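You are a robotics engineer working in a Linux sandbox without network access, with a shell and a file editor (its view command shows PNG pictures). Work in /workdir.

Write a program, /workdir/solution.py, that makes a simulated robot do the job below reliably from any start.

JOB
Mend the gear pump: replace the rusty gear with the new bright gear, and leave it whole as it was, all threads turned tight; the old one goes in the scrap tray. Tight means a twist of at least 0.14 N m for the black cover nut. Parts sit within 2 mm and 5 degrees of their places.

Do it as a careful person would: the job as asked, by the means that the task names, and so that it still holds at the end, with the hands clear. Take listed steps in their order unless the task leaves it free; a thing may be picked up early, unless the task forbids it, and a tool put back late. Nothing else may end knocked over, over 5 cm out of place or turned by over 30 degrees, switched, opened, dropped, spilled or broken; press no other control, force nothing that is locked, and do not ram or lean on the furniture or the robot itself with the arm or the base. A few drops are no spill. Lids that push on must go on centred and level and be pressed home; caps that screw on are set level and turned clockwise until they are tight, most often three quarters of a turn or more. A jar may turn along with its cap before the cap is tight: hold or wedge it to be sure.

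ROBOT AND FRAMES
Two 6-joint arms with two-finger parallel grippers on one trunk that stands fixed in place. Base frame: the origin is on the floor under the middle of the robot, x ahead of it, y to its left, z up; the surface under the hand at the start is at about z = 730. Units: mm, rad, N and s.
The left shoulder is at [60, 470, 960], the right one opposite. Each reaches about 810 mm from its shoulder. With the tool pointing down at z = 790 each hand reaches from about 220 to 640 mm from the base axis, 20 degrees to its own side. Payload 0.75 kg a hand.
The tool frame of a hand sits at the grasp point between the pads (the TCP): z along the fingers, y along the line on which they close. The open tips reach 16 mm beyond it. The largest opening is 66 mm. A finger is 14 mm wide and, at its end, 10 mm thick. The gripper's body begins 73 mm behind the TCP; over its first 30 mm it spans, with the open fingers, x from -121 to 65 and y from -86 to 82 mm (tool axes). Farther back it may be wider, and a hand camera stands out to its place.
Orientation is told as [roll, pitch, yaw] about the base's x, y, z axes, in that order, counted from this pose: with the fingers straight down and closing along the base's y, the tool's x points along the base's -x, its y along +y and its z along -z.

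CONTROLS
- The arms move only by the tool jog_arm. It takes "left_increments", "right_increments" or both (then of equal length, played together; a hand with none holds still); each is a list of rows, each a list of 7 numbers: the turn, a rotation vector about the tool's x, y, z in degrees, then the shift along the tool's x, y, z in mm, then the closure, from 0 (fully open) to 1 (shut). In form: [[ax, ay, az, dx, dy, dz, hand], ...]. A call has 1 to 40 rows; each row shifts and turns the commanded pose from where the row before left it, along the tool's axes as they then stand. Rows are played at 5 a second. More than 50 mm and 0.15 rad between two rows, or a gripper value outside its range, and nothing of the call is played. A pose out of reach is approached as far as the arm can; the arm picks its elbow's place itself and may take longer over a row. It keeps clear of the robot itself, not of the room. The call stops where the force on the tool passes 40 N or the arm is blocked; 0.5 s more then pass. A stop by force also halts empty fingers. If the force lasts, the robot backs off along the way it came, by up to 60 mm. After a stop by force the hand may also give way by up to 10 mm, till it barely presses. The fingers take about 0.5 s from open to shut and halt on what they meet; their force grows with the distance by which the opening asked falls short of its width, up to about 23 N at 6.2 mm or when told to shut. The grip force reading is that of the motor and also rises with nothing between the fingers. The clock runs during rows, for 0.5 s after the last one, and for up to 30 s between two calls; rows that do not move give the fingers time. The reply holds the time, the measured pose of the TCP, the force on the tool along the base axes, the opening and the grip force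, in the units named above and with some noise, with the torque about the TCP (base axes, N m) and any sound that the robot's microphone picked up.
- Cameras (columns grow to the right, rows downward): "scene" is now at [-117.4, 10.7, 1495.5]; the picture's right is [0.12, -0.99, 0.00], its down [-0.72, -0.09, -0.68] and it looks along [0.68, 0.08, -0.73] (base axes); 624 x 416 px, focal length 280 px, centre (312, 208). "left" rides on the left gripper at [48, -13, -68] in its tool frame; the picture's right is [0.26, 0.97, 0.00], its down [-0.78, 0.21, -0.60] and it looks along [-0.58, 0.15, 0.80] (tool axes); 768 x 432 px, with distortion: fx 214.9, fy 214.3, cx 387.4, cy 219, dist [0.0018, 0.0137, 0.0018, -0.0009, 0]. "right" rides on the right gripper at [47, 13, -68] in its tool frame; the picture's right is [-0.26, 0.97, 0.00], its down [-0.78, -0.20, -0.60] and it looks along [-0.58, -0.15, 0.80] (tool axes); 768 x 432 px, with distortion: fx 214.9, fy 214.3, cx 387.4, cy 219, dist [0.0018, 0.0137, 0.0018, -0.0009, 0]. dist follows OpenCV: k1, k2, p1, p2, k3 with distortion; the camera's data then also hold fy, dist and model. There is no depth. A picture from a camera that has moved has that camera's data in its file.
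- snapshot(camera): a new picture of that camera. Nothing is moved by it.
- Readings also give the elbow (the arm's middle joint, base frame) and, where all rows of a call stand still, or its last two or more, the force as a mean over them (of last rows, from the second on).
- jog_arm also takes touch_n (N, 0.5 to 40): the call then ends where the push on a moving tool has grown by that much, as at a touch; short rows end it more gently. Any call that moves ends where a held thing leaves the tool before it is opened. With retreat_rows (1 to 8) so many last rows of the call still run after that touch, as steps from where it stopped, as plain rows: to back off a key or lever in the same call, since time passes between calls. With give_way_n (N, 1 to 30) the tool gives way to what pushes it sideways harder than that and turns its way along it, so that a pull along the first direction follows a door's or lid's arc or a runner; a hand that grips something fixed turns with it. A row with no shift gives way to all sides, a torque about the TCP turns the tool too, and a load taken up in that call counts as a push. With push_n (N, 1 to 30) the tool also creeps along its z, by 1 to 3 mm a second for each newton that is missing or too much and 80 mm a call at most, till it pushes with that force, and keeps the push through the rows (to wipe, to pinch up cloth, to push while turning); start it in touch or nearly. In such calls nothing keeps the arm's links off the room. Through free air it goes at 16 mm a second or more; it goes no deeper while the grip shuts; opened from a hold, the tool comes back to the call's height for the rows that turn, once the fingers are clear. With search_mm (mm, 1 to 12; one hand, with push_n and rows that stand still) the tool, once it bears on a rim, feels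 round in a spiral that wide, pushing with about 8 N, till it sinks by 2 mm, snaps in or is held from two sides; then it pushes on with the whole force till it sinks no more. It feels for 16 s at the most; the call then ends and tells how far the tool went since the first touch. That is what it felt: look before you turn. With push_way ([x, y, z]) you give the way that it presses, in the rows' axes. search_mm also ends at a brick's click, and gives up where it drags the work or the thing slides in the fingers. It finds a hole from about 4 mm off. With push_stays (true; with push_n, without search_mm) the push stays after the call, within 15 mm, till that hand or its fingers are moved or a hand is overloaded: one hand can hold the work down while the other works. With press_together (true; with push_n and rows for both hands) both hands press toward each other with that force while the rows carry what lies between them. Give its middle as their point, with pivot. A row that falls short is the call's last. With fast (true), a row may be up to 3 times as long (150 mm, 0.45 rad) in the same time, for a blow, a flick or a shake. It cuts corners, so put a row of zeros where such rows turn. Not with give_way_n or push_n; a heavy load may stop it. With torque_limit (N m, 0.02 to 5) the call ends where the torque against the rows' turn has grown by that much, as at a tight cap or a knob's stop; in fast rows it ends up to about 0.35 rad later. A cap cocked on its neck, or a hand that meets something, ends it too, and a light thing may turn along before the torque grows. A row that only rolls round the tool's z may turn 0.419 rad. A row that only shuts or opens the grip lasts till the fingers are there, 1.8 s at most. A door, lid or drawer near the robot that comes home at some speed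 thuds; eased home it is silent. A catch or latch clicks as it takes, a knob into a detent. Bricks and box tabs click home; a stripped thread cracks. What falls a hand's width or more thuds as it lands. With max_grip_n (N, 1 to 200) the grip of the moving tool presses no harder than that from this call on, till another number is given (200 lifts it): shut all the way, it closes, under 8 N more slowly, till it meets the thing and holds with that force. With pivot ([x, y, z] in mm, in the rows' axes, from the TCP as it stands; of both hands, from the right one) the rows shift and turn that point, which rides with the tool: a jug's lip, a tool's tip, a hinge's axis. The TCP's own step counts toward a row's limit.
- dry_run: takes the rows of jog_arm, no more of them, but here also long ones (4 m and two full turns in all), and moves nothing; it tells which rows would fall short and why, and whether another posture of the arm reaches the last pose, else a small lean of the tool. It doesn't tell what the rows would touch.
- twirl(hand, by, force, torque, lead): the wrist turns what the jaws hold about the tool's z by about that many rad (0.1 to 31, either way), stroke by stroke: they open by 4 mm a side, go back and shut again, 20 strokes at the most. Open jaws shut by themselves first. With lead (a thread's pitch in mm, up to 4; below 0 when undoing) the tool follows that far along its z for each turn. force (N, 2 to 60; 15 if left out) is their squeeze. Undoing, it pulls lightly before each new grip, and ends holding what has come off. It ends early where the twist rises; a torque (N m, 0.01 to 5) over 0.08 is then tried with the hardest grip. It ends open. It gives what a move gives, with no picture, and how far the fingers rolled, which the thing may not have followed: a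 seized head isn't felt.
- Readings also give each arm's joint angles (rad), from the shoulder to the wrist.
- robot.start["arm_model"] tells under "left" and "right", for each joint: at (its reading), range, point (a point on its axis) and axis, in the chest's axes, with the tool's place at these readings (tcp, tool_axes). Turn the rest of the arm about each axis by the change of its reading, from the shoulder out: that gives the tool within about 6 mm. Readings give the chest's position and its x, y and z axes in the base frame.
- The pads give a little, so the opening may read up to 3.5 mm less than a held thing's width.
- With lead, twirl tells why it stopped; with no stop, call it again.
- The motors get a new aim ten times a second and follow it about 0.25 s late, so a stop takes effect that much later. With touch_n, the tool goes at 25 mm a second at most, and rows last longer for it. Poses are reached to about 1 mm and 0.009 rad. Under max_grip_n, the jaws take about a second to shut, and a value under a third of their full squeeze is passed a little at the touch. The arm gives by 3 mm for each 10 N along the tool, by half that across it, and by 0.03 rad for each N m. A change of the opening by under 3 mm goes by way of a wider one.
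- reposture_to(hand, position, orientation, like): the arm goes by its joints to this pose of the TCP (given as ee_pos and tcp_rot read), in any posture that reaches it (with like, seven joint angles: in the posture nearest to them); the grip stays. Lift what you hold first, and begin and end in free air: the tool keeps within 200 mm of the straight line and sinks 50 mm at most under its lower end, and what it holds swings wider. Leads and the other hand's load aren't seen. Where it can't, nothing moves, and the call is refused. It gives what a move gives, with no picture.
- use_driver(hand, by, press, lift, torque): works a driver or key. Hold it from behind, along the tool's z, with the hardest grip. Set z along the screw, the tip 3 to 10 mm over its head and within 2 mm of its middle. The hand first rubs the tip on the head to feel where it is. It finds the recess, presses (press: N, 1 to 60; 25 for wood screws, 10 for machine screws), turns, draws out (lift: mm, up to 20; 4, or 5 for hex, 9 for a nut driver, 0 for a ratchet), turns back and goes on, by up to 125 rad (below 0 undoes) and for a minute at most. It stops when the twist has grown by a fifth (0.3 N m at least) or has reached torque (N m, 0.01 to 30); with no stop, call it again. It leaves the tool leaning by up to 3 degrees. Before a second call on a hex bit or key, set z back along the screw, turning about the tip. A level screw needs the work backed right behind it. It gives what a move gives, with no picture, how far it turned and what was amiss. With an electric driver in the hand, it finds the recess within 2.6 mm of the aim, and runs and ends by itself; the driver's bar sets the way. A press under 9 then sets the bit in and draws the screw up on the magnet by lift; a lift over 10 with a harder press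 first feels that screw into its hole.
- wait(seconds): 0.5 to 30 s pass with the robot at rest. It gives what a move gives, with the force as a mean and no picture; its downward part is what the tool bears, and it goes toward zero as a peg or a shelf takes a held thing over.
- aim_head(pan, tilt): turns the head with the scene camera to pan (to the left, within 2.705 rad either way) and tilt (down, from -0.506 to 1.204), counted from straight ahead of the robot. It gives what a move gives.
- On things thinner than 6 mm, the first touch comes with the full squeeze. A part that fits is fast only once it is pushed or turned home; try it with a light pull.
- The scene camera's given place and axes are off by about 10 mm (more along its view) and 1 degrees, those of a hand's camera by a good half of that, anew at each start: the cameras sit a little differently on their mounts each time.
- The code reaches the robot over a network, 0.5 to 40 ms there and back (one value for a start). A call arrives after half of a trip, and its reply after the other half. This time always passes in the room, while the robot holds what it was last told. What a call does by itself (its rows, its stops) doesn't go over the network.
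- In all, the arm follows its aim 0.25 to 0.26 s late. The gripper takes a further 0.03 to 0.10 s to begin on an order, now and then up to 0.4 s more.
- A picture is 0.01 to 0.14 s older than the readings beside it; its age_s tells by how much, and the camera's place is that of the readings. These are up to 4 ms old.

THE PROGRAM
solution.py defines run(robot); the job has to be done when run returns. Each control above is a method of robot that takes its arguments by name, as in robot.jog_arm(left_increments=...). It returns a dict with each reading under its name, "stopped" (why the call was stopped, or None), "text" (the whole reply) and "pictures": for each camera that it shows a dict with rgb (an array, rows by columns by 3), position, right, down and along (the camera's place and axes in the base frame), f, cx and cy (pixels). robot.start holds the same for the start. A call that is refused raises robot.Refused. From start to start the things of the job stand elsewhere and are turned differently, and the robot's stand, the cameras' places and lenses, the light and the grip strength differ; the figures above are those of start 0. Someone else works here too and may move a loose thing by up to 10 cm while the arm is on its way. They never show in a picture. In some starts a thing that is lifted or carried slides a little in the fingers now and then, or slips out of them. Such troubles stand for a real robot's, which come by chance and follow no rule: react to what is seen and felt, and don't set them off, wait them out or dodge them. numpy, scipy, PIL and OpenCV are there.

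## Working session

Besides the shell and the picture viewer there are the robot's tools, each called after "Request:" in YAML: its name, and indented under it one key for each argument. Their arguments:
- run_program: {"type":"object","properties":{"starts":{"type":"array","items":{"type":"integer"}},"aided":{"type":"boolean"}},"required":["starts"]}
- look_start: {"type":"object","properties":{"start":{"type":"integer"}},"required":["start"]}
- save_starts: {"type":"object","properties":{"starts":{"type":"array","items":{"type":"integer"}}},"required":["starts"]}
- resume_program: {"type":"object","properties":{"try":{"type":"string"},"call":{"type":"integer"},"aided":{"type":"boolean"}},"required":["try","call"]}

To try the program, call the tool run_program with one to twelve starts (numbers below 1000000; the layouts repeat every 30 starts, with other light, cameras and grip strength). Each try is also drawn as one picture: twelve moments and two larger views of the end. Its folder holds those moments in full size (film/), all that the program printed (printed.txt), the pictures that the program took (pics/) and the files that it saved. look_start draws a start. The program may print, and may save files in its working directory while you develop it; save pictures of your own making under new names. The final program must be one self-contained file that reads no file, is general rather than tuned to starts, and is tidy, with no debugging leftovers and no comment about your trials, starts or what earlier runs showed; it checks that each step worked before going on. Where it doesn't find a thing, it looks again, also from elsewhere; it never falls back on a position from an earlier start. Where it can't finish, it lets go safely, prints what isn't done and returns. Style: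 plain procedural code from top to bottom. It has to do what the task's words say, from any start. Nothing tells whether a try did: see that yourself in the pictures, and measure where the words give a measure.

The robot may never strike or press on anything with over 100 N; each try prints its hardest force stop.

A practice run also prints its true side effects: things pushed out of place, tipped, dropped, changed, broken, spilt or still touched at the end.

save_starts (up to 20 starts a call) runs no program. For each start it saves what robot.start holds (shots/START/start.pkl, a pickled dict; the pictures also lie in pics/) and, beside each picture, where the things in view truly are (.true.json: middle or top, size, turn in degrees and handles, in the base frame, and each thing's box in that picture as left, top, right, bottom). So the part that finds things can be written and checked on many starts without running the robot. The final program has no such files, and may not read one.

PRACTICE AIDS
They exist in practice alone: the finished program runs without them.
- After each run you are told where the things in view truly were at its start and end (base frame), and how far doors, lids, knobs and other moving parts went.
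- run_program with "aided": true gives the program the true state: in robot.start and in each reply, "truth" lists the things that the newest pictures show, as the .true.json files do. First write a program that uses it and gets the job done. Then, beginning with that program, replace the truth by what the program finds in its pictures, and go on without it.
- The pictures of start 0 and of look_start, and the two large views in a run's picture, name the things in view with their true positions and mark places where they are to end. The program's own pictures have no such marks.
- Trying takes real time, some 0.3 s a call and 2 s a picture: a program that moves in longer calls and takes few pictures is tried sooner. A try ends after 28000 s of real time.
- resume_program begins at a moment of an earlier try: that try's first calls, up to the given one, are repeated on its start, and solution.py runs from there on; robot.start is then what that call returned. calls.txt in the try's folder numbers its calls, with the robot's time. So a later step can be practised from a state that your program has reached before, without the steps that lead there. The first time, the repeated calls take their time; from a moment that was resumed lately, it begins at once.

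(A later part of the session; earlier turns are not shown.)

Request:
run_program:
  starts: [2,16,25,3,12,19]
  aided: true

```text
start 2: the program ran to its end; ended at 1464 s after 1007 calls; force stops 0; side effects: none; picture: runs/022_start2/film.png
truly, at the start (base frame, mm): bright gear middle [444.0, -81.0, 764.0], turned -92.0 degrees; blue gear housing middle [425.0, 70.0, 792.0], turned -90.0 degrees; gold pump cover middle [425.0, 70.0, 814.0], turned -90.0 degrees; black cover nut middle [425.0, 116.0, 827.0], turned -90.0 degrees; black cover nut middle [407.0, 27.0, 827.0], turned -90.0 degrees; black cover nut middle [442.0, 27.0, 827.0], turned -90.0 degrees; scrap tray top [309.0, -153.0, 734.0], turned -101.0 degrees; yellow nut driver middle [495.0, 230.0, 804.0], turned -90.0 degrees; scrap tray middle [309.0, -153.0, 744.0], turned -101.0 degrees; gear carton middle [444.0, -81.0, 740.0], turned -92.0 degrees; forged piston middle [315.0, -341.0, 791.0], turned -90.0 degrees; gear pump leaflet middle [660.0, -3.0, 863.0], turned -87.0 degrees; black guide plate middle [293.0, 478.0, 764.0], turned -90.0 degrees; rocker stud middle [285.0, 538.0, 761.0], turned 90.0 degrees; red pin button middle [315.0, -447.0, 747.0], turned 90.0 degrees; rocker stud middle [285.0, 574.0, 761.0], turned 90.0 degrees
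truly, at the end (base frame, mm): blue gear housing middle [425.0, 70.0, 792.0], turned -90.0 degrees; gold pump cover middle [425.0, 70.0, 814.0], turned -90.0 degrees; black cover nut middle [425.0, 116.0, 827.0], turned 139.0 degrees; black cover nut middle [407.0, 27.0, 827.0], turned -166.0 degrees; black cover nut middle [443.0, 27.0, 828.0], turned 36.0 degrees; rusty gear middle [322.0, -142.0, 748.0], turned 9.0 degrees; scrap tray top [309.0, -153.0, 734.0], turned -101.0 degrees; forged piston middle [315.0, -341.0, 791.0], turned -90.0 degrees; black guide plate middle [293.0, 478.0, 764.0], turned -90.0 degrees; rocker stud middle [285.0, 538.0, 761.0], turned 90.0 degrees; red pin button middle [315.0, -447.0, 747.0], turned 90.0 degrees; steel wrist pin middle [315.0, -495.0, 769.0], turned 90.0 degrees; rocker stud middle [285.0, 574.0, 761.0], turned 90.0 degrees; scrap tray middle [309.0, -153.0, 744.0], turned -101.0 degrees; silver spring retainer middle [285.0, 615.0, 758.0], turned 90.0 degrees; yellow nut driver middle [495.0, 230.0, 804.0], turned -90.0 degrees
The first nut is tight: 0.27 N m at the wrist.
The second nut is tight: 0.26 N m at the wrist.
The third nut is tight: 0.21 N m at the wrist.
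calls 1007 cpu 74

start 16: the program ran to its end; ended at 1060 s after 769 calls; force stops 0; side effects: none; picture: runs/022_start16/film.png
truly, at the start (base frame, mm): bright gear middle [533.0, -61.0, 764.0], turned -67.0 degrees; blue gear housing middle [425.0, 71.0, 792.0], turned -90.0 degrees; gold pump cover middle [425.0, 71.0, 814.0], turned -90.0 degrees; black cover nut middle [425.0, 116.0, 827.0], turned -90.0 degrees; black cover nut middle [407.0, 27.0, 827.0], turned -90.0 degrees; black cover nut middle [442.0, 27.0, 827.0], turned -90.0 degrees; scrap tray top [307.0, -74.0, 734.0], turned -67.0 degrees; yellow nut driver middle [495.0, 230.0, 804.0], turned -90.0 degrees; scrap tray middle [307.0, -74.0, 744.0], turned -67.0 degrees; black guide plate middle [293.0, 478.0, 764.0], turned -90.0 degrees; forged piston middle [315.0, -341.0, 791.0], turned -90.0 degrees; gear carton middle [533.0, -61.0, 740.0], turned -67.0 degrees; rocker stud middle [285.0, 538.0, 761.0], turned 90.0 degrees; rocker stud middle [285.0, 574.0, 761.0], turned 90.0 degrees
truly, at the end (base frame, mm): blue gear housing middle [425.0, 70.0, 792.0], turned -90.0 degrees; gold pump cover middle [425.0, 70.0, 814.0], turned -90.0 degrees; black cover nut middle [236.0, 96.0, 735.0], turned 23.0 degrees; black cover nut middle [264.0, 157.0, 735.0], turned 30.0 degrees; black cover nut middle [334.0, 155.0, 735.0], turned 30.0 degrees; rusty gear middle [313.0, -72.0, 748.0], turned 43.0 degrees; scrap tray top [307.0, -74.0, 734.0], turned -67.0 degrees; forged piston middle [315.0, -341.0, 791.0], turned -90.0 degrees; scrap tray middle [307.0, -74.0, 744.0], turned -67.0 degrees; red pin button middle [315.0, -447.0, 747.0], turned 90.0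 degrees; steel wrist pin middle [315.0, -495.0, 769.0], turned 90.0 degrees; yellow nut driver middle [495.0, 230.0, 804.0], turned -90.0 degrees; gear carton middle [533.0, -61.0, 740.0], turned -67.0 degrees; black guide plate middle [293.0, 478.0, 764.0], turned -90.0 degrees; bushed connecting rod middle [315.0, -702.0, 742.0], turned -90.0 degrees
t):
  File "solution.py", line 1591, in run
    main(robot)
    ~~~~^^^^^^^
  File "solution.py", line 1610, in main
    def main(robot): job(robot)
                     ~~~^^^^^^^
  File "solution.py", line 1559, in job
    mend()
    ~~~~^^
  File "solution.py", line 1554, in mend
    fit_nut(name, stud)
    ~~~~~~~^^^^^^^^^^^^
  File "solution.py", line 1404, in fit_nut
    get_hold(name, grips(name))
    ~~~~~~~~^^^^^^^^^^^^^^^^^^^
  File "solution.py", line 1258, in get_hold
    raise Trouble('the %s could not be picked up' % name)
<run_path>.Trouble: the first nut could not be picked up

calls 769 cpu 70

start 25: the program ran to its end; ended at 761 s after 515 calls; force stops 1, the hardest at 41 N; side effects: pump idler gear is still touched; picture: runs/022_start25/film.png
truly, at the start (base frame, mm): bright gear middle [473.0, -19.0, 764.0], turned -96.0 degrees; blue gear housing middle [475.0, 120.0, 792.0], turned -90.0 degrees; gold pump cover middle [475.0, 120.0, 814.0], turned -90.0 degrees; black cover nut middle [475.0, 166.0, 827.0], turned -90.0 degrees; black cover nut middle [457.0, 77.0, 827.0], turned -90.0 degrees; black cover nut middle [492.0, 77.0, 827.0], turned -90.0 degrees; scrap tray top [298.0, 54.0, 734.0], turned -98.0 degrees; yellow nut driver middle [545.0, 280.0, 804.0], turned -90.0 degrees; scrap tray middle [298.0, 54.0, 744.0], turned -98.0 degrees; forged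 piston middle [365.0, -291.0, 791.0], turned -90.0 degrees; black guide plate middle [343.0, 528.0, 764.0], turned -90.0 degrees; gear carton middle [473.0, -19.0, 740.0], turned -96.0 degrees; gear pump leaflet middle [725.0, 148.0, 863.0], turned -79.0 degrees; rocker stud middle [335.0, 588.0, 761.0], turned 90.0 degrees; rocker stud middle [335.0, 624.0, 761.0], turned 90.0 degrees
truly, at the end (base frame, mm): bright gear middle [475.0, 136.0, 792.0], turned -90.0 degrees; bright gear middle [289.0, -73.0, 744.0], turned -86.0 degrees; blue gear housing middle [363.0, 277.0, 744.0], turned 1.0 degrees; gold pump cover middle [361.0, 369.0, 737.0], turned 1.0 degrees; black cover nut middle [349.0, 203.0, 735.0], turned 30.0 degrees; black cover nut middle [313.0, 203.0, 735.0], turned 30.0 degrees; black cover nut middle [382.0, 204.0, 735.0], turned 31.0 degrees; rusty gear middle [294.0, 26.0, 752.0], turned 94.0 degrees; scrap tray top [297.0, 56.0, 734.0], turned -96.0 degrees; scrap tray middle [297.0, 56.0, 744.0], turned -96.0 degrees; gear carton middle [474.0, -19.0, 740.0], turned -96.0 degrees; forged piston middle [365.0, -291.0, 791.0], turned -90.0 degrees; red pin button middle [365.0, -397.0, 747.0], turned 90.0 degrees; steel wrist pin middle [365.0, -445.0, 769.0], turned 90.0 degrees; yellow nut driver middle [545.0, 280.0, 804.0], turned -90.0 degrees; gear pump leaflet middle [725.0, 148.0, 863.0], turned -79.0 degrees
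 fit('new gear', seat, SHAFT_TOP, choices)
    ~~~^^^^^^^^^^^^^^^^^^^^^^^^^^^^^^^^^^^^^^
  File "solution.py", line 1476, in fit
    get_hold(name, choices)
    ~~~~~~~~^^^^^^^^^^^^^^^
  File "solution.py", line 1253, in get_hold
    got = pick_up('left', name, choices) if over_pump(part) or span('left', part[:3, 3]) < 590 else None
          ~~~~~~~^^^^^^^^^^^^^^^^^^^^^^^
  File "solution.py", line 1177, in pick_up
    part = find_part(h, name)
  File "solution.py", line 1106, in find_part
    raise Trouble('the %s is not to be seen' % name)
<run_path>.Trouble: the new gear is not to be seen

calls 515 cpu 49

start 3: the program ran to its end; ended at 670 s after 446 calls; force stops 0; side effects: none; picture: runs/022_start3/film.png
truly, at the start (base frame, mm): bright gear middle [553.0, 39.0, 764.0], turned -68.0 degrees; blue gear housing middle [475.0, 170.0, 792.0], turned -90.0 degrees; gold pump cover middle [475.0, 170.0, 814.0], turned -90.0 degrees; black cover nut middle [475.0, 216.0, 827.0], turned -90.0 degrees; black cover nut middle [457.0, 127.0, 827.0], turned -90.0 degrees; scrap tray top [410.0, -31.0, 734.0], turned 121.0 degrees; yellow nut driver middle [545.0, 330.0, 804.0], turned -90.0 degrees; scrap tray middle [410.0, -31.0, 744.0], turned 121.0 degrees; forged piston middle [365.0, -241.0, 791.0], turned -90.0 degrees; gear carton middle [553.0, 39.0, 740.0], turned -68.0 degrees; red pin button middle [365.0, -347.0, 747.0], turned 90.0 degrees; black guide plate middle [343.0, 578.0, 764.0], turned -90.0 degrees; gear pump leaflet middle [730.0, 173.0, 863.0], turned -92.0 degrees; steel wrist pin middle [365.0, -395.0, 769.0], turned 90.0 degrees
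truly, at the end (base frame, mm): bright gear middle [475.0, 186.0, 792.0], turned -90.0 degrees; bright gear middle [290.0, -48.0, 744.0], turned -95.0 degrees; blue gear housing middle [349.0, 328.0, 744.0], turned 1.0 degrees; gold pump cover middle [360.0, 418.0, 737.0], turned 0.0 degrees; rusty gear middle [475.0, 154.0, 792.0], turned -72.0 degrees; scrap tray top [410.0, -31.0, 734.0], turned 121.0 degrees; yellow nut driver middle [545.0, 330.0, 804.0], turned -90.0 degrees; gear carton middle [553.0, 39.0, 740.0], turned -68.0 degrees; forged piston middle [365.0, -241.0, 791.0], turned -90.0 degrees; steel wrist pin middle [365.0, -395.0, 769.0], turned 90.0 degrees; gear pump leaflet middle [730.0, 173.0, 863.0], turned -92.0 degrees; red pin button middle [365.0, -347.0, 747.0], turned 90.0 degrees; scrap tray middle [410.0, -31.0, 744.0], turned 121.0 degrees; bushed connecting rod middle [365.0, -602.0, 742.0], turned -90.0 degrees; black guide plate middle [343.0, 578.0, 764.0], turned -90.0 degrees
Traceback (most recent call last):
  File "solution.py", line 1591, in run
    main(robot)
    ~~~~^^^^^^^
  File "solution.py", line 1610, in main
    def main(robot): job(robot)
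                     ~~~^^^^^^^
  File "solution.py", line 1559, in job
    mend()
    ~~~~^^
  File "solution.py", line 1543, in mend
    seat, choices = find_rusty('left')
                    ~~~~~~~~~~^^^^^^^^
  File "solution.py", line 1499, in find_rusty
    raise Trouble('no rusty gear is to be seen in the pump')
<run_path>.Trouble: no rusty gear is to be seen in the pump

calls 446 cpu 40

start 12: the program ran to its end; ended at 1252 s after 853 calls; force stops 0; side effects: none; picture: runs/022_start12/film.png
truly, at the start (base frame, mm): bright gear middle [504.0, -35.0, 764.0], turned -112.0 degrees; blue gear housing middle [475.0, 120.0, 792.0], turned -90.0 degrees; gold pump cover middle [475.0, 120.0, 814.0], turned -90.0 degrees; black cover nut middle [475.0, 166.0, 827.0], turned -90.0 degrees; scrap tray top [384.0, -86.0, 734.0], turned -89.0 degrees; scrap tray middle [384.0, -86.0, 744.0], turned -89.0 degrees; forged piston middle [365.0, -291.0, 791.0], turned -90.0 degrees; gear carton middle [504.0, -35.0, 740.0], turned -112.0 degrees; yellow nut driver middle [545.0, 280.0, 804.0], turned -90.0 degrees; red pin button middle [365.0, -397.0, 747.0], turned 90.0 degrees; steel wrist pin middle [365.0, -445.0, 769.0], turned 90.0 degrees; gear pump leaflet middle [722.0, -2.0, 863.0], turned -107.0 degrees; black guide plate middle [343.0, 528.0, 764.0], turned -90.0 degrees
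truly, at the end (base frame, mm): blue gear housing middle [475.0, 120.0, 792.0], turned -90.0 degrees; gold pump cover middle [475.0, 120.0, 814.0], turned -90.0 degrees; black cover nut middle [493.0, 77.0, 830.0], turned 66.0 degrees; rusty gear middle [391.0, -96.0, 748.0], turned 12.0 degrees; scrap tray top [384.0, -86.0, 734.0], turned -90.0 degrees; forged piston middle [365.0, -291.0, 791.0], turned -90.0 degrees; steel wrist pin middle [365.0, -445.0, 769.0], turned 90.0 degrees; red pin button middle [365.0, -397.0, 747.0], turned 90.0 degrees; black guide plate middle [343.0, 528.0, 764.0], turned -90.0 degrees; rocker stud middle [335.0, 588.0, 761.0], turned 90.0 degrees; rocker stud middle [335.0, 624.0, 761.0], turned 90.0 degrees; yellow nut driver middle [545.0, 280.0, 804.0], turned -90.0 degrees; scrap tray middle [384.0, -86.0, 744.0], turned -90.0 degrees; silver spring retainer middle [335.0, 665.0, 758.0], turned 90.0 degrees; bushed connecting rod middle [365.0, -652.0, 742.0], turned -90.0 degrees; gear carton middle [504.0, -35.0, 740.0], turned -112.0 degrees
The first nut is tight: 0.30 N m at the wrist.
The second nut is tight: 0.26 N m at the wrist.
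The third nut is tight: 0.24 N m at the wrist.
calls 853 cpu 76

start 19: the program ran to its end; ended at 1323 s after 902 calls; force stops 0; side effects: none; picture: runs/022_start19/film.png
truly, at the start (base frame, mm): bright gear middle [483.0, -134.0, 764.0], turned -101.0 degrees; blue gear housing middle [425.0, 70.0, 792.0], turned -90.0 degrees; gold pump cover middle [425.0, 70.0, 814.0], turned -90.0 degrees; black cover nut middle [425.0, 116.0, 827.0], turned -90.0 degrees; black cover nut middle [407.0, 27.0, 827.0], turned -90.0 degrees; black cover nut middle [442.0, 27.0, 827.0], turned -90.0 degrees; scrap tray top [355.0, -181.0, 734.0], turned -115.0 degrees; scrap tray middle [355.0, -181.0, 744.0], turned -115.0 degrees; yellow nut driver middle [495.0, 230.0, 804.0], turned -90.0 degrees; forged piston middle [315.0, -341.0, 791.0], turned -90.0 degrees; gear carton middle [483.0, -134.0, 740.0], turned -101.0 degrees; gear pump leaflet middle [641.0, -47.0, 863.0], turned -94.0 degrees
truly, at the end (base frame, mm): blue gear housing middle [425.0, 70.0, 792.0], turned -90.0 degrees; gold pump cover middle [425.0, 71.0, 814.0], turned -90.0 degrees; black cover nut middle [408.0, 27.0, 827.0], turned -171.0 degrees; black cover nut middle [443.0, 27.0, 827.0], turned 101.0 degrees; rusty gear middle [350.0, -183.0, 748.0], turned -78.0 degrees; scrap tray top [356.0, -178.0, 734.0], turned -115.0 degrees; forged piston middle [315.0, -341.0, 791.0], turned -90.0 degrees; red pin button middle [315.0, -447.0, 747.0], turned 90.0 degrees; steel wrist pin middle [315.0, -495.0, 769.0], turned 90.0 degrees; black guide plate middle [293.0, 478.0, 764.0], turned -90.0 degrees; rocker stud middle [285.0, 538.0, 761.0], turned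 90.0 degrees; scrap tray middle [356.0, -178.0, 744.0], turned -115.0 degrees; rocker stud middle [285.0, 574.0, 761.0], turned 90.0 degrees; yellow nut driver middle [495.0, 230.0, 804.0], turned -90.0 degrees; silver spring retainer middle [285.0, 615.0, 758.0], turned 90.0 degrees; gear carton middle [483.0, -134.0, 740.0], turned -101.0 degrees
The first nut is tight: 0.27 N m at the wrist.
The second nut is tight: 0.27 N m at the wrist.
The third nut is tight: 0.32 N m at the wrist.
calls 902 cpu 72
```

```bash
cd /workdir; for s in 2 12 19; do echo "== $s"; grep -E "nut on|first turn|run down|twists|LOST" runs/022_start$s/notes.txt | sed -E 's/stopped in row ([0-9]+).*grew.*/STOP \1/' | awk '/run down/ && /None$/ {l=$0; next} {print}' | cut -c1-150; done
```

```text
== 2
487: LOST old gear [-136.99 -105.85   38.7     0.35   -1.5    51.26] ['[-168, -39, -33] y20 t0']
757: nut on stud [ 0.04  1.8  50.22] [ 6.5 -4.7 13. ]
759: first turn [   0.17   46.77   66.82    1.27    0.22 -176.14] [ 6.4 -7.6 -1.2] 12.1
807: run down 2400.0 12.4 [-0.07 45.7  62.24 -0.27 -0.25 50.95] -0.19 STOP 9
810: twists [0.   0.07 0.2  0.33] 12.4 12.4
849: nut on stud [-0.81 -0.05 50.28] [-9.2 12.6  4.1]
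851: first turn [-18.04 -43.53  67.87  -0.83  -0.2  177.16] [-2.4  2.5 -2.5] 12.3
884: run down 2400.0 12.1 [-18.43 -44.    63.05  -0.04  -0.01  48.97] -0.17 STOP 8
888: twists [0.   0.13 0.18 0.26 0.26] 12.1 12.2
928: nut on stud [ 1.38  0.08 51.94] [ 9.5 -9.5  4.6]
930: first turn [ 18.96 -46.6   70.11  -3.89   2.37 179.22] [ 5.3 -9.1  8.4] 12.2
945: nut on stud [-1.37  0.95 51.79] [-3.2  5.  11.2]
947: first turn [ 17.56 -43.87  67.84   0.22  -0.93 178.81] [-5.1  5.5  0.2] 12.2
979: run down 2100.0 12.2 [ 16.26 -45.09  62.61  -0.05   0.21  54.04] 0.0 STOP 8
1003: twists [0.   0.04 0.04 0.08 0.2  0.17 0.18 0.16 0.18 0.17 0.15 0.14 0.13 0.16 0.15 0.13 0.19 0.22 0.13 0.13 0.11 0.03 0.05 0.06 0.02] 12.2 12.2
== 12
653: nut on stud [-0.6   1.12 49.31] [ 0.1 -1.5  6.2]
655: first turn [   0.8    46.33   66.44    0.73    1.   -169.43] [-4.9  2.8 -3.9] 12.0
691: run down 2400.0 12.2 [-0.77 45.23 62.11  0.07 -0.03 56.35] -0.18 STOP 9
695: twists [0.   0.1  0.22 0.27 0.32] 12.2 12.6
730: nut on stud [-1.59 -0.37 49.13] [-4.1  3.   9.6]
732: first turn [ -18.89  -44.     67.53    1.28    2.15 -178.5 ] [ 0.2 -1.4  2.7] 12.1
764: run down 2400.0 12.0 [-19.34 -43.79  62.99  -0.03   0.23  53.68] -0.16 STOP 8
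768: twists [0.   0.12 0.2  0.23 0.28] 12.0 12.1
799: nut on stud [-0.1   0.21 50.71] [ 6.9 -7.4 10.6]
801: first turn [  17.35  -43.98   68.44    0.68    3.13 -176.75] [-10.1   8.9  -2. ] 12.3
825: run down 1200.0 12.3 [ 17.99 -43.06  61.13   0.05  -0.05 -97.1 ] -0.03 STOP 22
849: twists [0.   0.2  0.07 0.06 0.18 0.13 0.16 0.29 0.08 0.11 0.02 0.02 0.02 0.06 0.08 0.1  0.2  0.28 0.06 0.27 0.02 0.1  0.25 0.05 0.03] 12.3 12.3
== 19
697: nut on stud [ 0.14 -0.16 50.72] [ 3.4 -4.4 10. ]
699: first turn [  -0.01   45.26   68.89    0.01    0.28 -179.05] [-1.3  1.1  1.2] 12.0
733: run down 2400.0 12.1 [ 1.21 45.86 62.61 -0.2  -0.2  48.  ] -0.15 STOP 8
738: twists [0.   0.12 0.15 0.25 0.24 0.29] 12.1 12.1
770: nut on stud [-1.23  0.77 49.11] [-8.5  6.8  9.6]
772: first turn [-16.3  -44.35  65.99   0.94  -1.15 173.16] [-1.7  2.5 -2.3] 12.1
808: run down 2400.0 12.2 [-18.08 -43.07  61.73   0.27  -0.17  43.53] -0.18 STOP 8
812: twists [0.   0.13 0.18 0.25 0.29] 12.2 12.3
852: nut on stud [-0.09 -0.22 49.13] [-12.3  11.8   4.6]
854: first turn [ 19.09 -44.37  68.35  -0.68  -1.12 175.26] [10.  -8.8  6.7] 12.1
894: run down 2400.0 12.2 [ 16.94 -43.51  63.03  -0.07  -0.1   13.82] -0.29 STOP 11
898: twists [0.   0.03 0.17 0.3  0.33] 12.2 12.4
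```

```bash
cd /workdir; python dev/rl.py 022_start12 818 836 | cut -c1-135; python dev/rl.py 022_start2 975 990 | cut -c1-135
```

```text
818 jog_a roll 27 P [495.   74.5 844.2] [   0.6   -0.5 -176.5] F [2.2, -2.5, -7.9] T [0.17, 0.1, 0.04] w 12.3 29.9 {'torque_limit': 0.1
819 jog_a play 3 P [492.8  76.5 839.4] [  -0.2    0.3 -176.6] F [2.8, -2.3, 1.5] T [0.07, 0.1, -0.04] w 22.1 0.1   
820 jog_a roll 14 P [491.5  73.  838.1] [  0.4   0.  122.6] F [-9.3, 8.2, 1.8] T [-0.1, -0.22, -0.02] w 22.1 0.1   
821 jog_a play 2 P [491.5  73.8 837.8] [  0.4  -0.2 123.2] F [7.5, -8.1, 10.8] T [0.11, 0.07, 0.0] w 21.9 0.1   
822 jog_a play 2 P [491.5  72.8 838.7] [  0.2  -0.3 123.1] F [-9.8, 6.9, 3.4] T [-0.08, -0.07, 0.0] w 21.9 0.2   
823 jog_a play 2 P [491.9  73.5 837.5] [  0.1  -1.  122.9] F [-10.9, 7.4, 3.3] T [-0.16, 0.01, -0.07] w 22.5 1.5   
824 jog_a play 3 P [492.7  74.3 838.1] [  0.3  -0.2 123.4] F [0.6, -0.4, -3.5] T [-0.08, -0.21, 0.01] w 13.3 29.8   
825 jog_a roll 27 P [493.4  74.4 838. ] [  0.   -0.1 -97.5] F [5.3, -4.9, 2.6] T [0.24, 0.12, -0.03] w 12.3 29.4 {'torque_limit': 0.13}
826 jog_a roll 1 P [493.3  74.5 837.7] [  0.1  -0.2 -98.1] F [10.1, -10.2, 7.0] T [0.26, 0.32, 0.2] w 12.3 30.3   
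827 jog_a roll 1 P [493.1  74.2 838.6] [  -0.1   -0.2 -100.5] F [-7.5, 7.1, -6.1] T [0.01, -0.19, 0.07] w 12.3 29.8   
828 jog_a roll 1 P [493.   74.  838.6] [   0.1   -0.2 -102.4] F [-5.1, 4.7, -5.2] T [-0.16, -0.03, 0.06] w 12.3 29.3   
829 jog_a roll 1 P [493.1  73.9 838.3] [   0.1   -0.2 -104.1] F [6.7, -6.4, 2.0] T [0.24, 0.31, 0.18] w 12.3 29.8   
830 jog_a roll 1 P [493.1  73.9 838.3] [  -0.1   -0.3 -106.2] F [-3.1, 1.7, -3.0] T [0.02, -0.11, 0.13] w 12.3 29.9   
831 jog_a roll 1 P [493.2  74.1 838.3] [  -0.    -0.3 -107.8] F [5.3, -5.9, 0.7] T [0.0, 0.39, 0.16] w 12.3 29.7   
832 jog_a roll 1 P [492.9  74.4 837.4] [  -0.    -0.3 -109.4] F [11.3, -10.1, 6.3] T [0.22, 0.46, 0.29] w 12.3 29.7   
833 jog_a roll 1 P [493.1  74.2 837.7] [  -0.1   -0.2 -112.1] F [-6.9, 7.0, -6.0] T [-0.19, -0.09, 0.08] w 12.3 29.8   
834 jog_a roll 1 P [493.   74.  838.3] [   0.1   -0.2 -114. ] F [1.6, -1.5, -1.3] T [0.0, 0.34, 0.11] w 12.3 29.8   
835 jog_a roll 1 P [493.2  73.8 837.8] [   0.    -0.  -116.8] F [-11.2, 10.2, -5.0] T [-0.19, -0.24, 0.02] w 12.3 30.0   
836 jog_a roll 1 P [493.1  74.1 838. ] [  -0.1   -0.1 -118.6] F [6.6, -4.8, 3.7] T [0.1, 0.13, 0.02] w 12.3 30.6   
975 jog_a roll 27 P [440.   19.5 839.9] [  -0.6    0.3 -180. ] F [-12.1, 10.0, 5.5] T [0.02, -0.07, 0.05] w 12.0 33.0 {'torque_limit': 
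976 jog_a play 3 P [441.7  17.7 839.3] [   0.3   -0.6 -179.8] F [7.1, -8.6, 0.1] T [0.14, 0.1, -0.03] w 21.9 0.1   
977 jog_a roll 14 P [441.7  18.6 837.8] [ -0.4   0.1 119.5] F [7.8, -9.5, 3.8] T [0.11, 0.15, -0.04] w 22.2 0.1   
978 jog_a play 3 P [441.8  18.5 838.1] [ -0.3   0.  119.9] F [-4.1, 5.0, 1.0] T [-0.04, -0.03, 0.06] w 12.2 32.9   
979 jog_a roll 27 P [439.8  17.6 839. ] [-0.   0.2 52.7] F [3.1, -3.4, 0.8] T [0.15, 0.16, 0.0] w 12.2 32.7 {'torque_limit': 0.13} stop
980 jog_a roll 1 P [439.6  17.8 837.9] [ 0.1  0.2 51.2] F [0.7, -0.5, 1.0] T [0.16, 0.14, 0.04] w 12.2 33.2   
981 jog_a roll 1 P [439.6  17.8 838.4] [-0.   0.2 49.1] F [5.2, -5.2, 3.5] T [0.08, 0.11, 0.04] w 12.2 33.1   
982 jog_a roll 1 P [439.7  17.7 839. ] [-0.2  0.2 47.6] F [8.9, -11.1, 7.1] T [0.32, 0.29, 0.08] w 12.2 32.7   
983 jog_a roll 1 P [439.7  17.7 839. ] [-0.2  0.2 46. ] F [8.2, -8.9, 7.2] T [0.26, 0.32, 0.2] w 12.3 32.8   
984 jog_a roll 1 P [439.4  18.1 838.4] [-0.1  0.2 44. ] F [7.5, -8.9, 6.1] T [0.24, 0.28, 0.17] w 12.3 32.9   
985 jog_a roll 1 P [439.4  18.1 838.4] [-0.1  0.2 41.7] F [6.7, -8.4, 6.1] T [0.32, 0.28, 0.18] w 12.3 32.9   
986 jog_a roll 1 P [439.6  17.9 838.7] [-0.1  0.2 39.8] F [-8.1, 8.8, -0.4] T [0.09, -0.06, 0.16] w 12.3 33.1   
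987 jog_a roll 1 P [439.6  17.9 838.7] [-0.1  0.2 37.5] F [-7.0, 7.0, 0.7] T [-0.07, 0.05, 0.18] w 12.3 33.2   
988 jog_a roll 1 P [439.4  18.  838.4] [-0.1  0.2 35.5] F [-2.6, 3.0, -0.3] T [0.01, -0.01, 0.17] w 12.3 32.4   
989 jog_a roll 1 P [439.4  18.  838.4] [-0.1  0.2 33.8] F [-2.7, 2.3, 0.6] T [0.02, 0.03, 0.15] w 12.2 33.0   
990 jog_a roll 1 P [439.4  18.  838.4] [-0.1  0.2 31.9] F [-2.1, 3.1, 0.0] T [0.06, 0.04, 0.14] w 12.3 33.0   
```

```bash
cd /workdir; echo == 16; grep -vE "view |fingers|turned" runs/022_start16/notes.txt | grep -E "LOST|nut|MARK" | cut -c1-200 | awk -F: '$1<200 || $1>600' | head -40; echo == 25;  grep -vE "view |fingers|turned" runs/022_start25/notes.txt | awk -F: '$1>400' | cut -c1-200 | head -32; echo == 3; grep -E "LOST" runs/022_start3/notes.txt
```

```text
== 16
83: MARK ready
157: load first nut 0.9 [-0.28 -0.62 -0.45] [-0.43 -0.06 20.39]
159: load first nut 0.85 [-0.09 -0.22  0.03] [-0.86  0.01 20.95]
173: load first nut 0.9 [-0.23  0.04 -0.12] [-0.84  0.05 20.97]
173: set down first nut [-0.03 -0.34 -1.47]
632: MARK cover_on
634: sight first nut [(-100, array([-124.31,   83.86,  -47.52,    0.19])), (-100, array([-124.32,   83.86,  -47.49,    0.48])), (-100, array([-124.32,   83.86,  -47.5 ,   59.92]))] ['[-124, 84, -42] y
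636: sight first nut [] ['[-189, 25, -42] y23 t0', '[-161, 86, -42] y30 t0', '[-91, 84, -42] y30 t0']
638: sight first nut [] ['[-189, 25, -42] y23 t0', '[-161, 86, -42] y30 t0', '[-91, 84, -42] y30 t0']
640: sight first nut [] ['[-189, 25, -42] y23 t0', '[-161, 86, -42] y30 t0', '[-91, 84, -42] y30 t0']
642: sight first nut [] ['[-189, 25, -42] y23 t0', '[-161, 86, -42] y30 t0', '[-91, 84, -42] y30 t0']
644: sight first nut [] ['[-189, 25, -42] y23 t0', '[-161, 86, -42] y30 t0', '[-91, 84, -42] y30 t0']
646: sight first nut [] ['[-189, 25, -42] y23 t0', '[-91, 84, -42] y30 t0']
648: sight first nut [(-82, array([-188.8 ,   25.45,  -47.49,   -5.47])), (-82, array([-188.75,   25.41,  -47.66,   -7.05])), (-82, array([-188.75,   25.41,  -47.66,   52.64]))] ['[-189, 25, -42] y23 
650: sight first nut [(-100, array([-188.94,   25.87,  -47.86,   -7.09])), (-100, array([-188.94,   25.87,  -47.85,   52.77])), (-100, array([-189.2 ,   26.07,  -47.28,   -4.51]))] ['[-189, 25, -42] y
660: at grip first nut [ -0.21   0.53 -17.13   0.23   0.35  -0.41] [-188.74   25.34  -12.72   -0.     -0.44  -66.68]
665: sight first nut [(-100, array([-189.43,   25.76,  -48.08,   -7.28])), (-100, array([-189.43,   25.76,  -48.08,   52.54])), (-100, array([-189.53,   25.7 ,  -47.86,   51.58]))] ['[-189, 25, -42] y
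667: sight first nut [(-100, array([-189.12,   25.44,  -48.15,   -7.76])), (-100, array([-189.12,   25.45,  -48.15,   52.1 ])), (-100, array([-189.23,   25.6 ,  -47.77,   49.62]))] ['[-189, 25, -42] y
678: at grip first nut [ -0.08   0.94 -15.78   0.62  -0.06  -0.13] [-189.05   24.5   -14.37   -0.59   -0.31  -67.63]
683: sight first nut [(-100, array([-188.53,   26.05,  -48.22,   53.22])), (-100, array([-188.53,   26.06,  -48.23,   -6.54])), (-100, array([-188.64,   26.04,  -47.98,   50.28]))] ['[-189, 25, -42] y
685: sight first nut [(-100, array([-188.55,   25.28,  -48.13,   -7.57])), (-100, array([-188.55,   25.28,  -48.13,   52.3 ])), (-100, array([-188.68,   25.43,  -47.75,   49.74]))] ['[-189, 25, -42] y
697: at grip first nut [ -3.06   1.2  -15.4    1.07   0.59   0.03] [-185.5    24.06  -14.74   -0.6    -1.14  -67.6 ]
702: sight first nut [(-100, array([-188.84,   25.61,  -48.16,   52.89])), (-100, array([-188.84,   25.61,  -48.16,   -6.9 ])), (-100, array([-188.94,   25.59,  -47.92,   49.97]))] ['[-189, 25, -42] y
704: sight first nut [(-100, array([-188.65,   25.94,  -48.14,   -7.65])), (-100, array([-188.65,   25.94,  -48.15,   52.25])), (-100, array([-188.77,   26.09,  -47.76,   49.61]))] ['[-189, 25, -42] y
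714: at grip first nut [ -0.41   1.03 -17.42   0.35   0.49   0.09] [-188.24   24.91  -12.72   -0.02   -0.64  -67.74]
719: sight first nut [(-100, array([-188.71,   25.85,  -48.32,   53.43])), (-100, array([-188.7 ,   25.85,  -48.32,   -6.36])), (-100, array([-188.83,   25.81,  -48.03,   50.99]))] ['[-189, 25, -42] y
721: sight first nut [(-100, array([-189.  ,   25.8 ,  -48.22,   -6.65])), (-100, array([-189.  ,   25.8 ,  -48.22,   53.2 ])), (-100, array([-189.13,   25.94,  -47.82,   49.2 ]))] ['[-189, 25, -42] y
731: at grip first nut [ -0.37   1.52 -16.68   0.69   0.06   0.16] [-188.64   24.27  -13.54   -0.58   -0.45  -66.8 ]
736: sight first nut [(-100, array([-188.43,   25.53,  -48.3 ,   -7.26])), (-100, array([-188.43,   25.52,  -48.3 ,   52.48])), (-100, array([-188.56,   25.5 ,  -48.03,   49.94]))] ['[-189, 25, -42] y
738: sight first nut [(-100, array([-188.4 ,   25.69,  -48.28,   53.04])), (-100, array([-188.4 ,   25.7 ,  -48.28,   -6.79])), (-100, array([-188.53,   25.85,  -47.86,   49.24]))] ['[-189, 25, -42] y
748: at grip first nut [ -1.06   1.96 -16.33   0.67   0.48  -0.08] [-187.35   23.73  -13.95   -0.32   -0.81  -66.88]
753: sight first nut [(-100, array([-188.32,   26.08,  -48.4 ,   -7.34])), (-100, array([-188.32,   26.08,  -48.39,   52.45])), (-100, array([-188.41,   26.04,  -48.17,   51.28]))] ['[-189, 25, -42] y
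755: sight first nut [(-100, array([-189.24,   25.47,  -48.29,   -7.29])), (-100, array([-189.24,   25.47,  -48.29,   52.59])), (-100, array([-189.35,   25.6 ,  -47.93,   50.18]))] ['[-189, 25, -42] y
766: at grip first nut [ -0.3    0.52 -15.92   0.49  -0.3   -0.68] [-188.95   24.94  -14.37   -0.6    -0.01  -66.6 ]
    fit_nut(name, stud)
  File "solution.py", line 1404, in fit_nut
<run_path>.Trouble: the first nut could not be picked up
== 25
402: load cover 0.92 [0.06 0.02 0.  ] [ 2.45 -0.28 17.83]
404: load cover 0.93 [-0.08 -0.03  0.12] [ 2.48 -0.21 17.86]
416: load cover 0.93 [-0.13  0.68  0.41] [ 2.73 -0.17 17.5 ]
416: set down cover [-0.44 -0.57  0.32]
421: sight housing [(-82, array([-0.6 , -0.66,  0.77, -0.93])), (-55, array([ -0.56,  -0.73,   0.69, 179.08]))] ['[0, 0, 15] y-91 t0']
423: sight housing [(-77, array([-0.29,  0.12,  0.8 , -0.88]))] ['[0, 0, 15] y-91 t0']
439: at grip housing [ 0.2  -0.32  1.32 -0.11 -0.17  0.29] [ -0.54  -2.57  21.48  -0.05   0.22 -91.17]
442: load housing 0.73 [ 0.07  0.   -0.08] [ 2.93 -0.13 21.08]
444: load housing 0.81 [0.21 0.06 0.04] [ 2.98 -0.14 21.06]
446: load housing 0.82 [-0.17  0.13  0.02] [ 3.   -0.05 20.99]
458: load housing 0.83 [-0.12  0.37  0.01] [ 3.05 -0.06 21.09]
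458: set down housing [1.34 0.67 1.62]
461: MARK open
465: sight old gear [(-89, array([ -0.17, -16.52,  -1.62,  17.77]))] ['[0, -16, 15] y-72 t0']
467: sight old gear [(-93, array([ -0.54, -16.48,  -0.77,  17.87]))] ['[0, -16, 15] y-72 t0']
484: at grip old gear [ 0.74 -0.85  0.8  -0.28  0.13  0.07] [ -1.28 -15.63  20.43   0.32   0.12 -90.2 ]
487: load old gear 0.94 [ 0.05  0.38 -0.13] [ 1.53 -0.2  22.45]
489: load old gear 0.93 [ 0.03  0.06 -0.08] [ 1.24 -0.21 22.87]
491: load old gear 0.96 [ 0.2  -0.06  0.22] [ 1.53 -0.29 22.51]
499: load old gear 0.96 [ 0.05  0.1  -0.02] [ 1.62 -0.33 22.45]
499: set down old gear [ 5.9   5.44 29.43]
503: scrapped ['[-181, -94, -25] y94 t90'] ['[-178, -64, -33] y-96 t0']
503: MARK scrapped
505: sight new gear [] ['[0, 16, 15] y-90 t0', '[-185, -192, -33] y-87 t0']
507: sight new gear [] ['[0, 16, 15] y-90 t0', '[-185, -192, -33] y-87 t0']
509: sight new gear [] ['[0, 16, 15] y-90 t0', '[-185, -191, -33] y-88 t0']
511: sight new gear [] ['[0, 16, 15] y-90 t0', '[-186, -193, -33] y-86 t0']
513: sight new gear [] ['[0, 16, 15] y-90 t0', '[-186, -193, -33] y-86 t0']
515: sight new gear [] ['[0, 16, 15] y-90 t0', '[-186, -193, -33] y-86 t0']
515: Traceback (most recent call last):
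<run_path>.Trouble: the new gear is not to be seen
== 3
```

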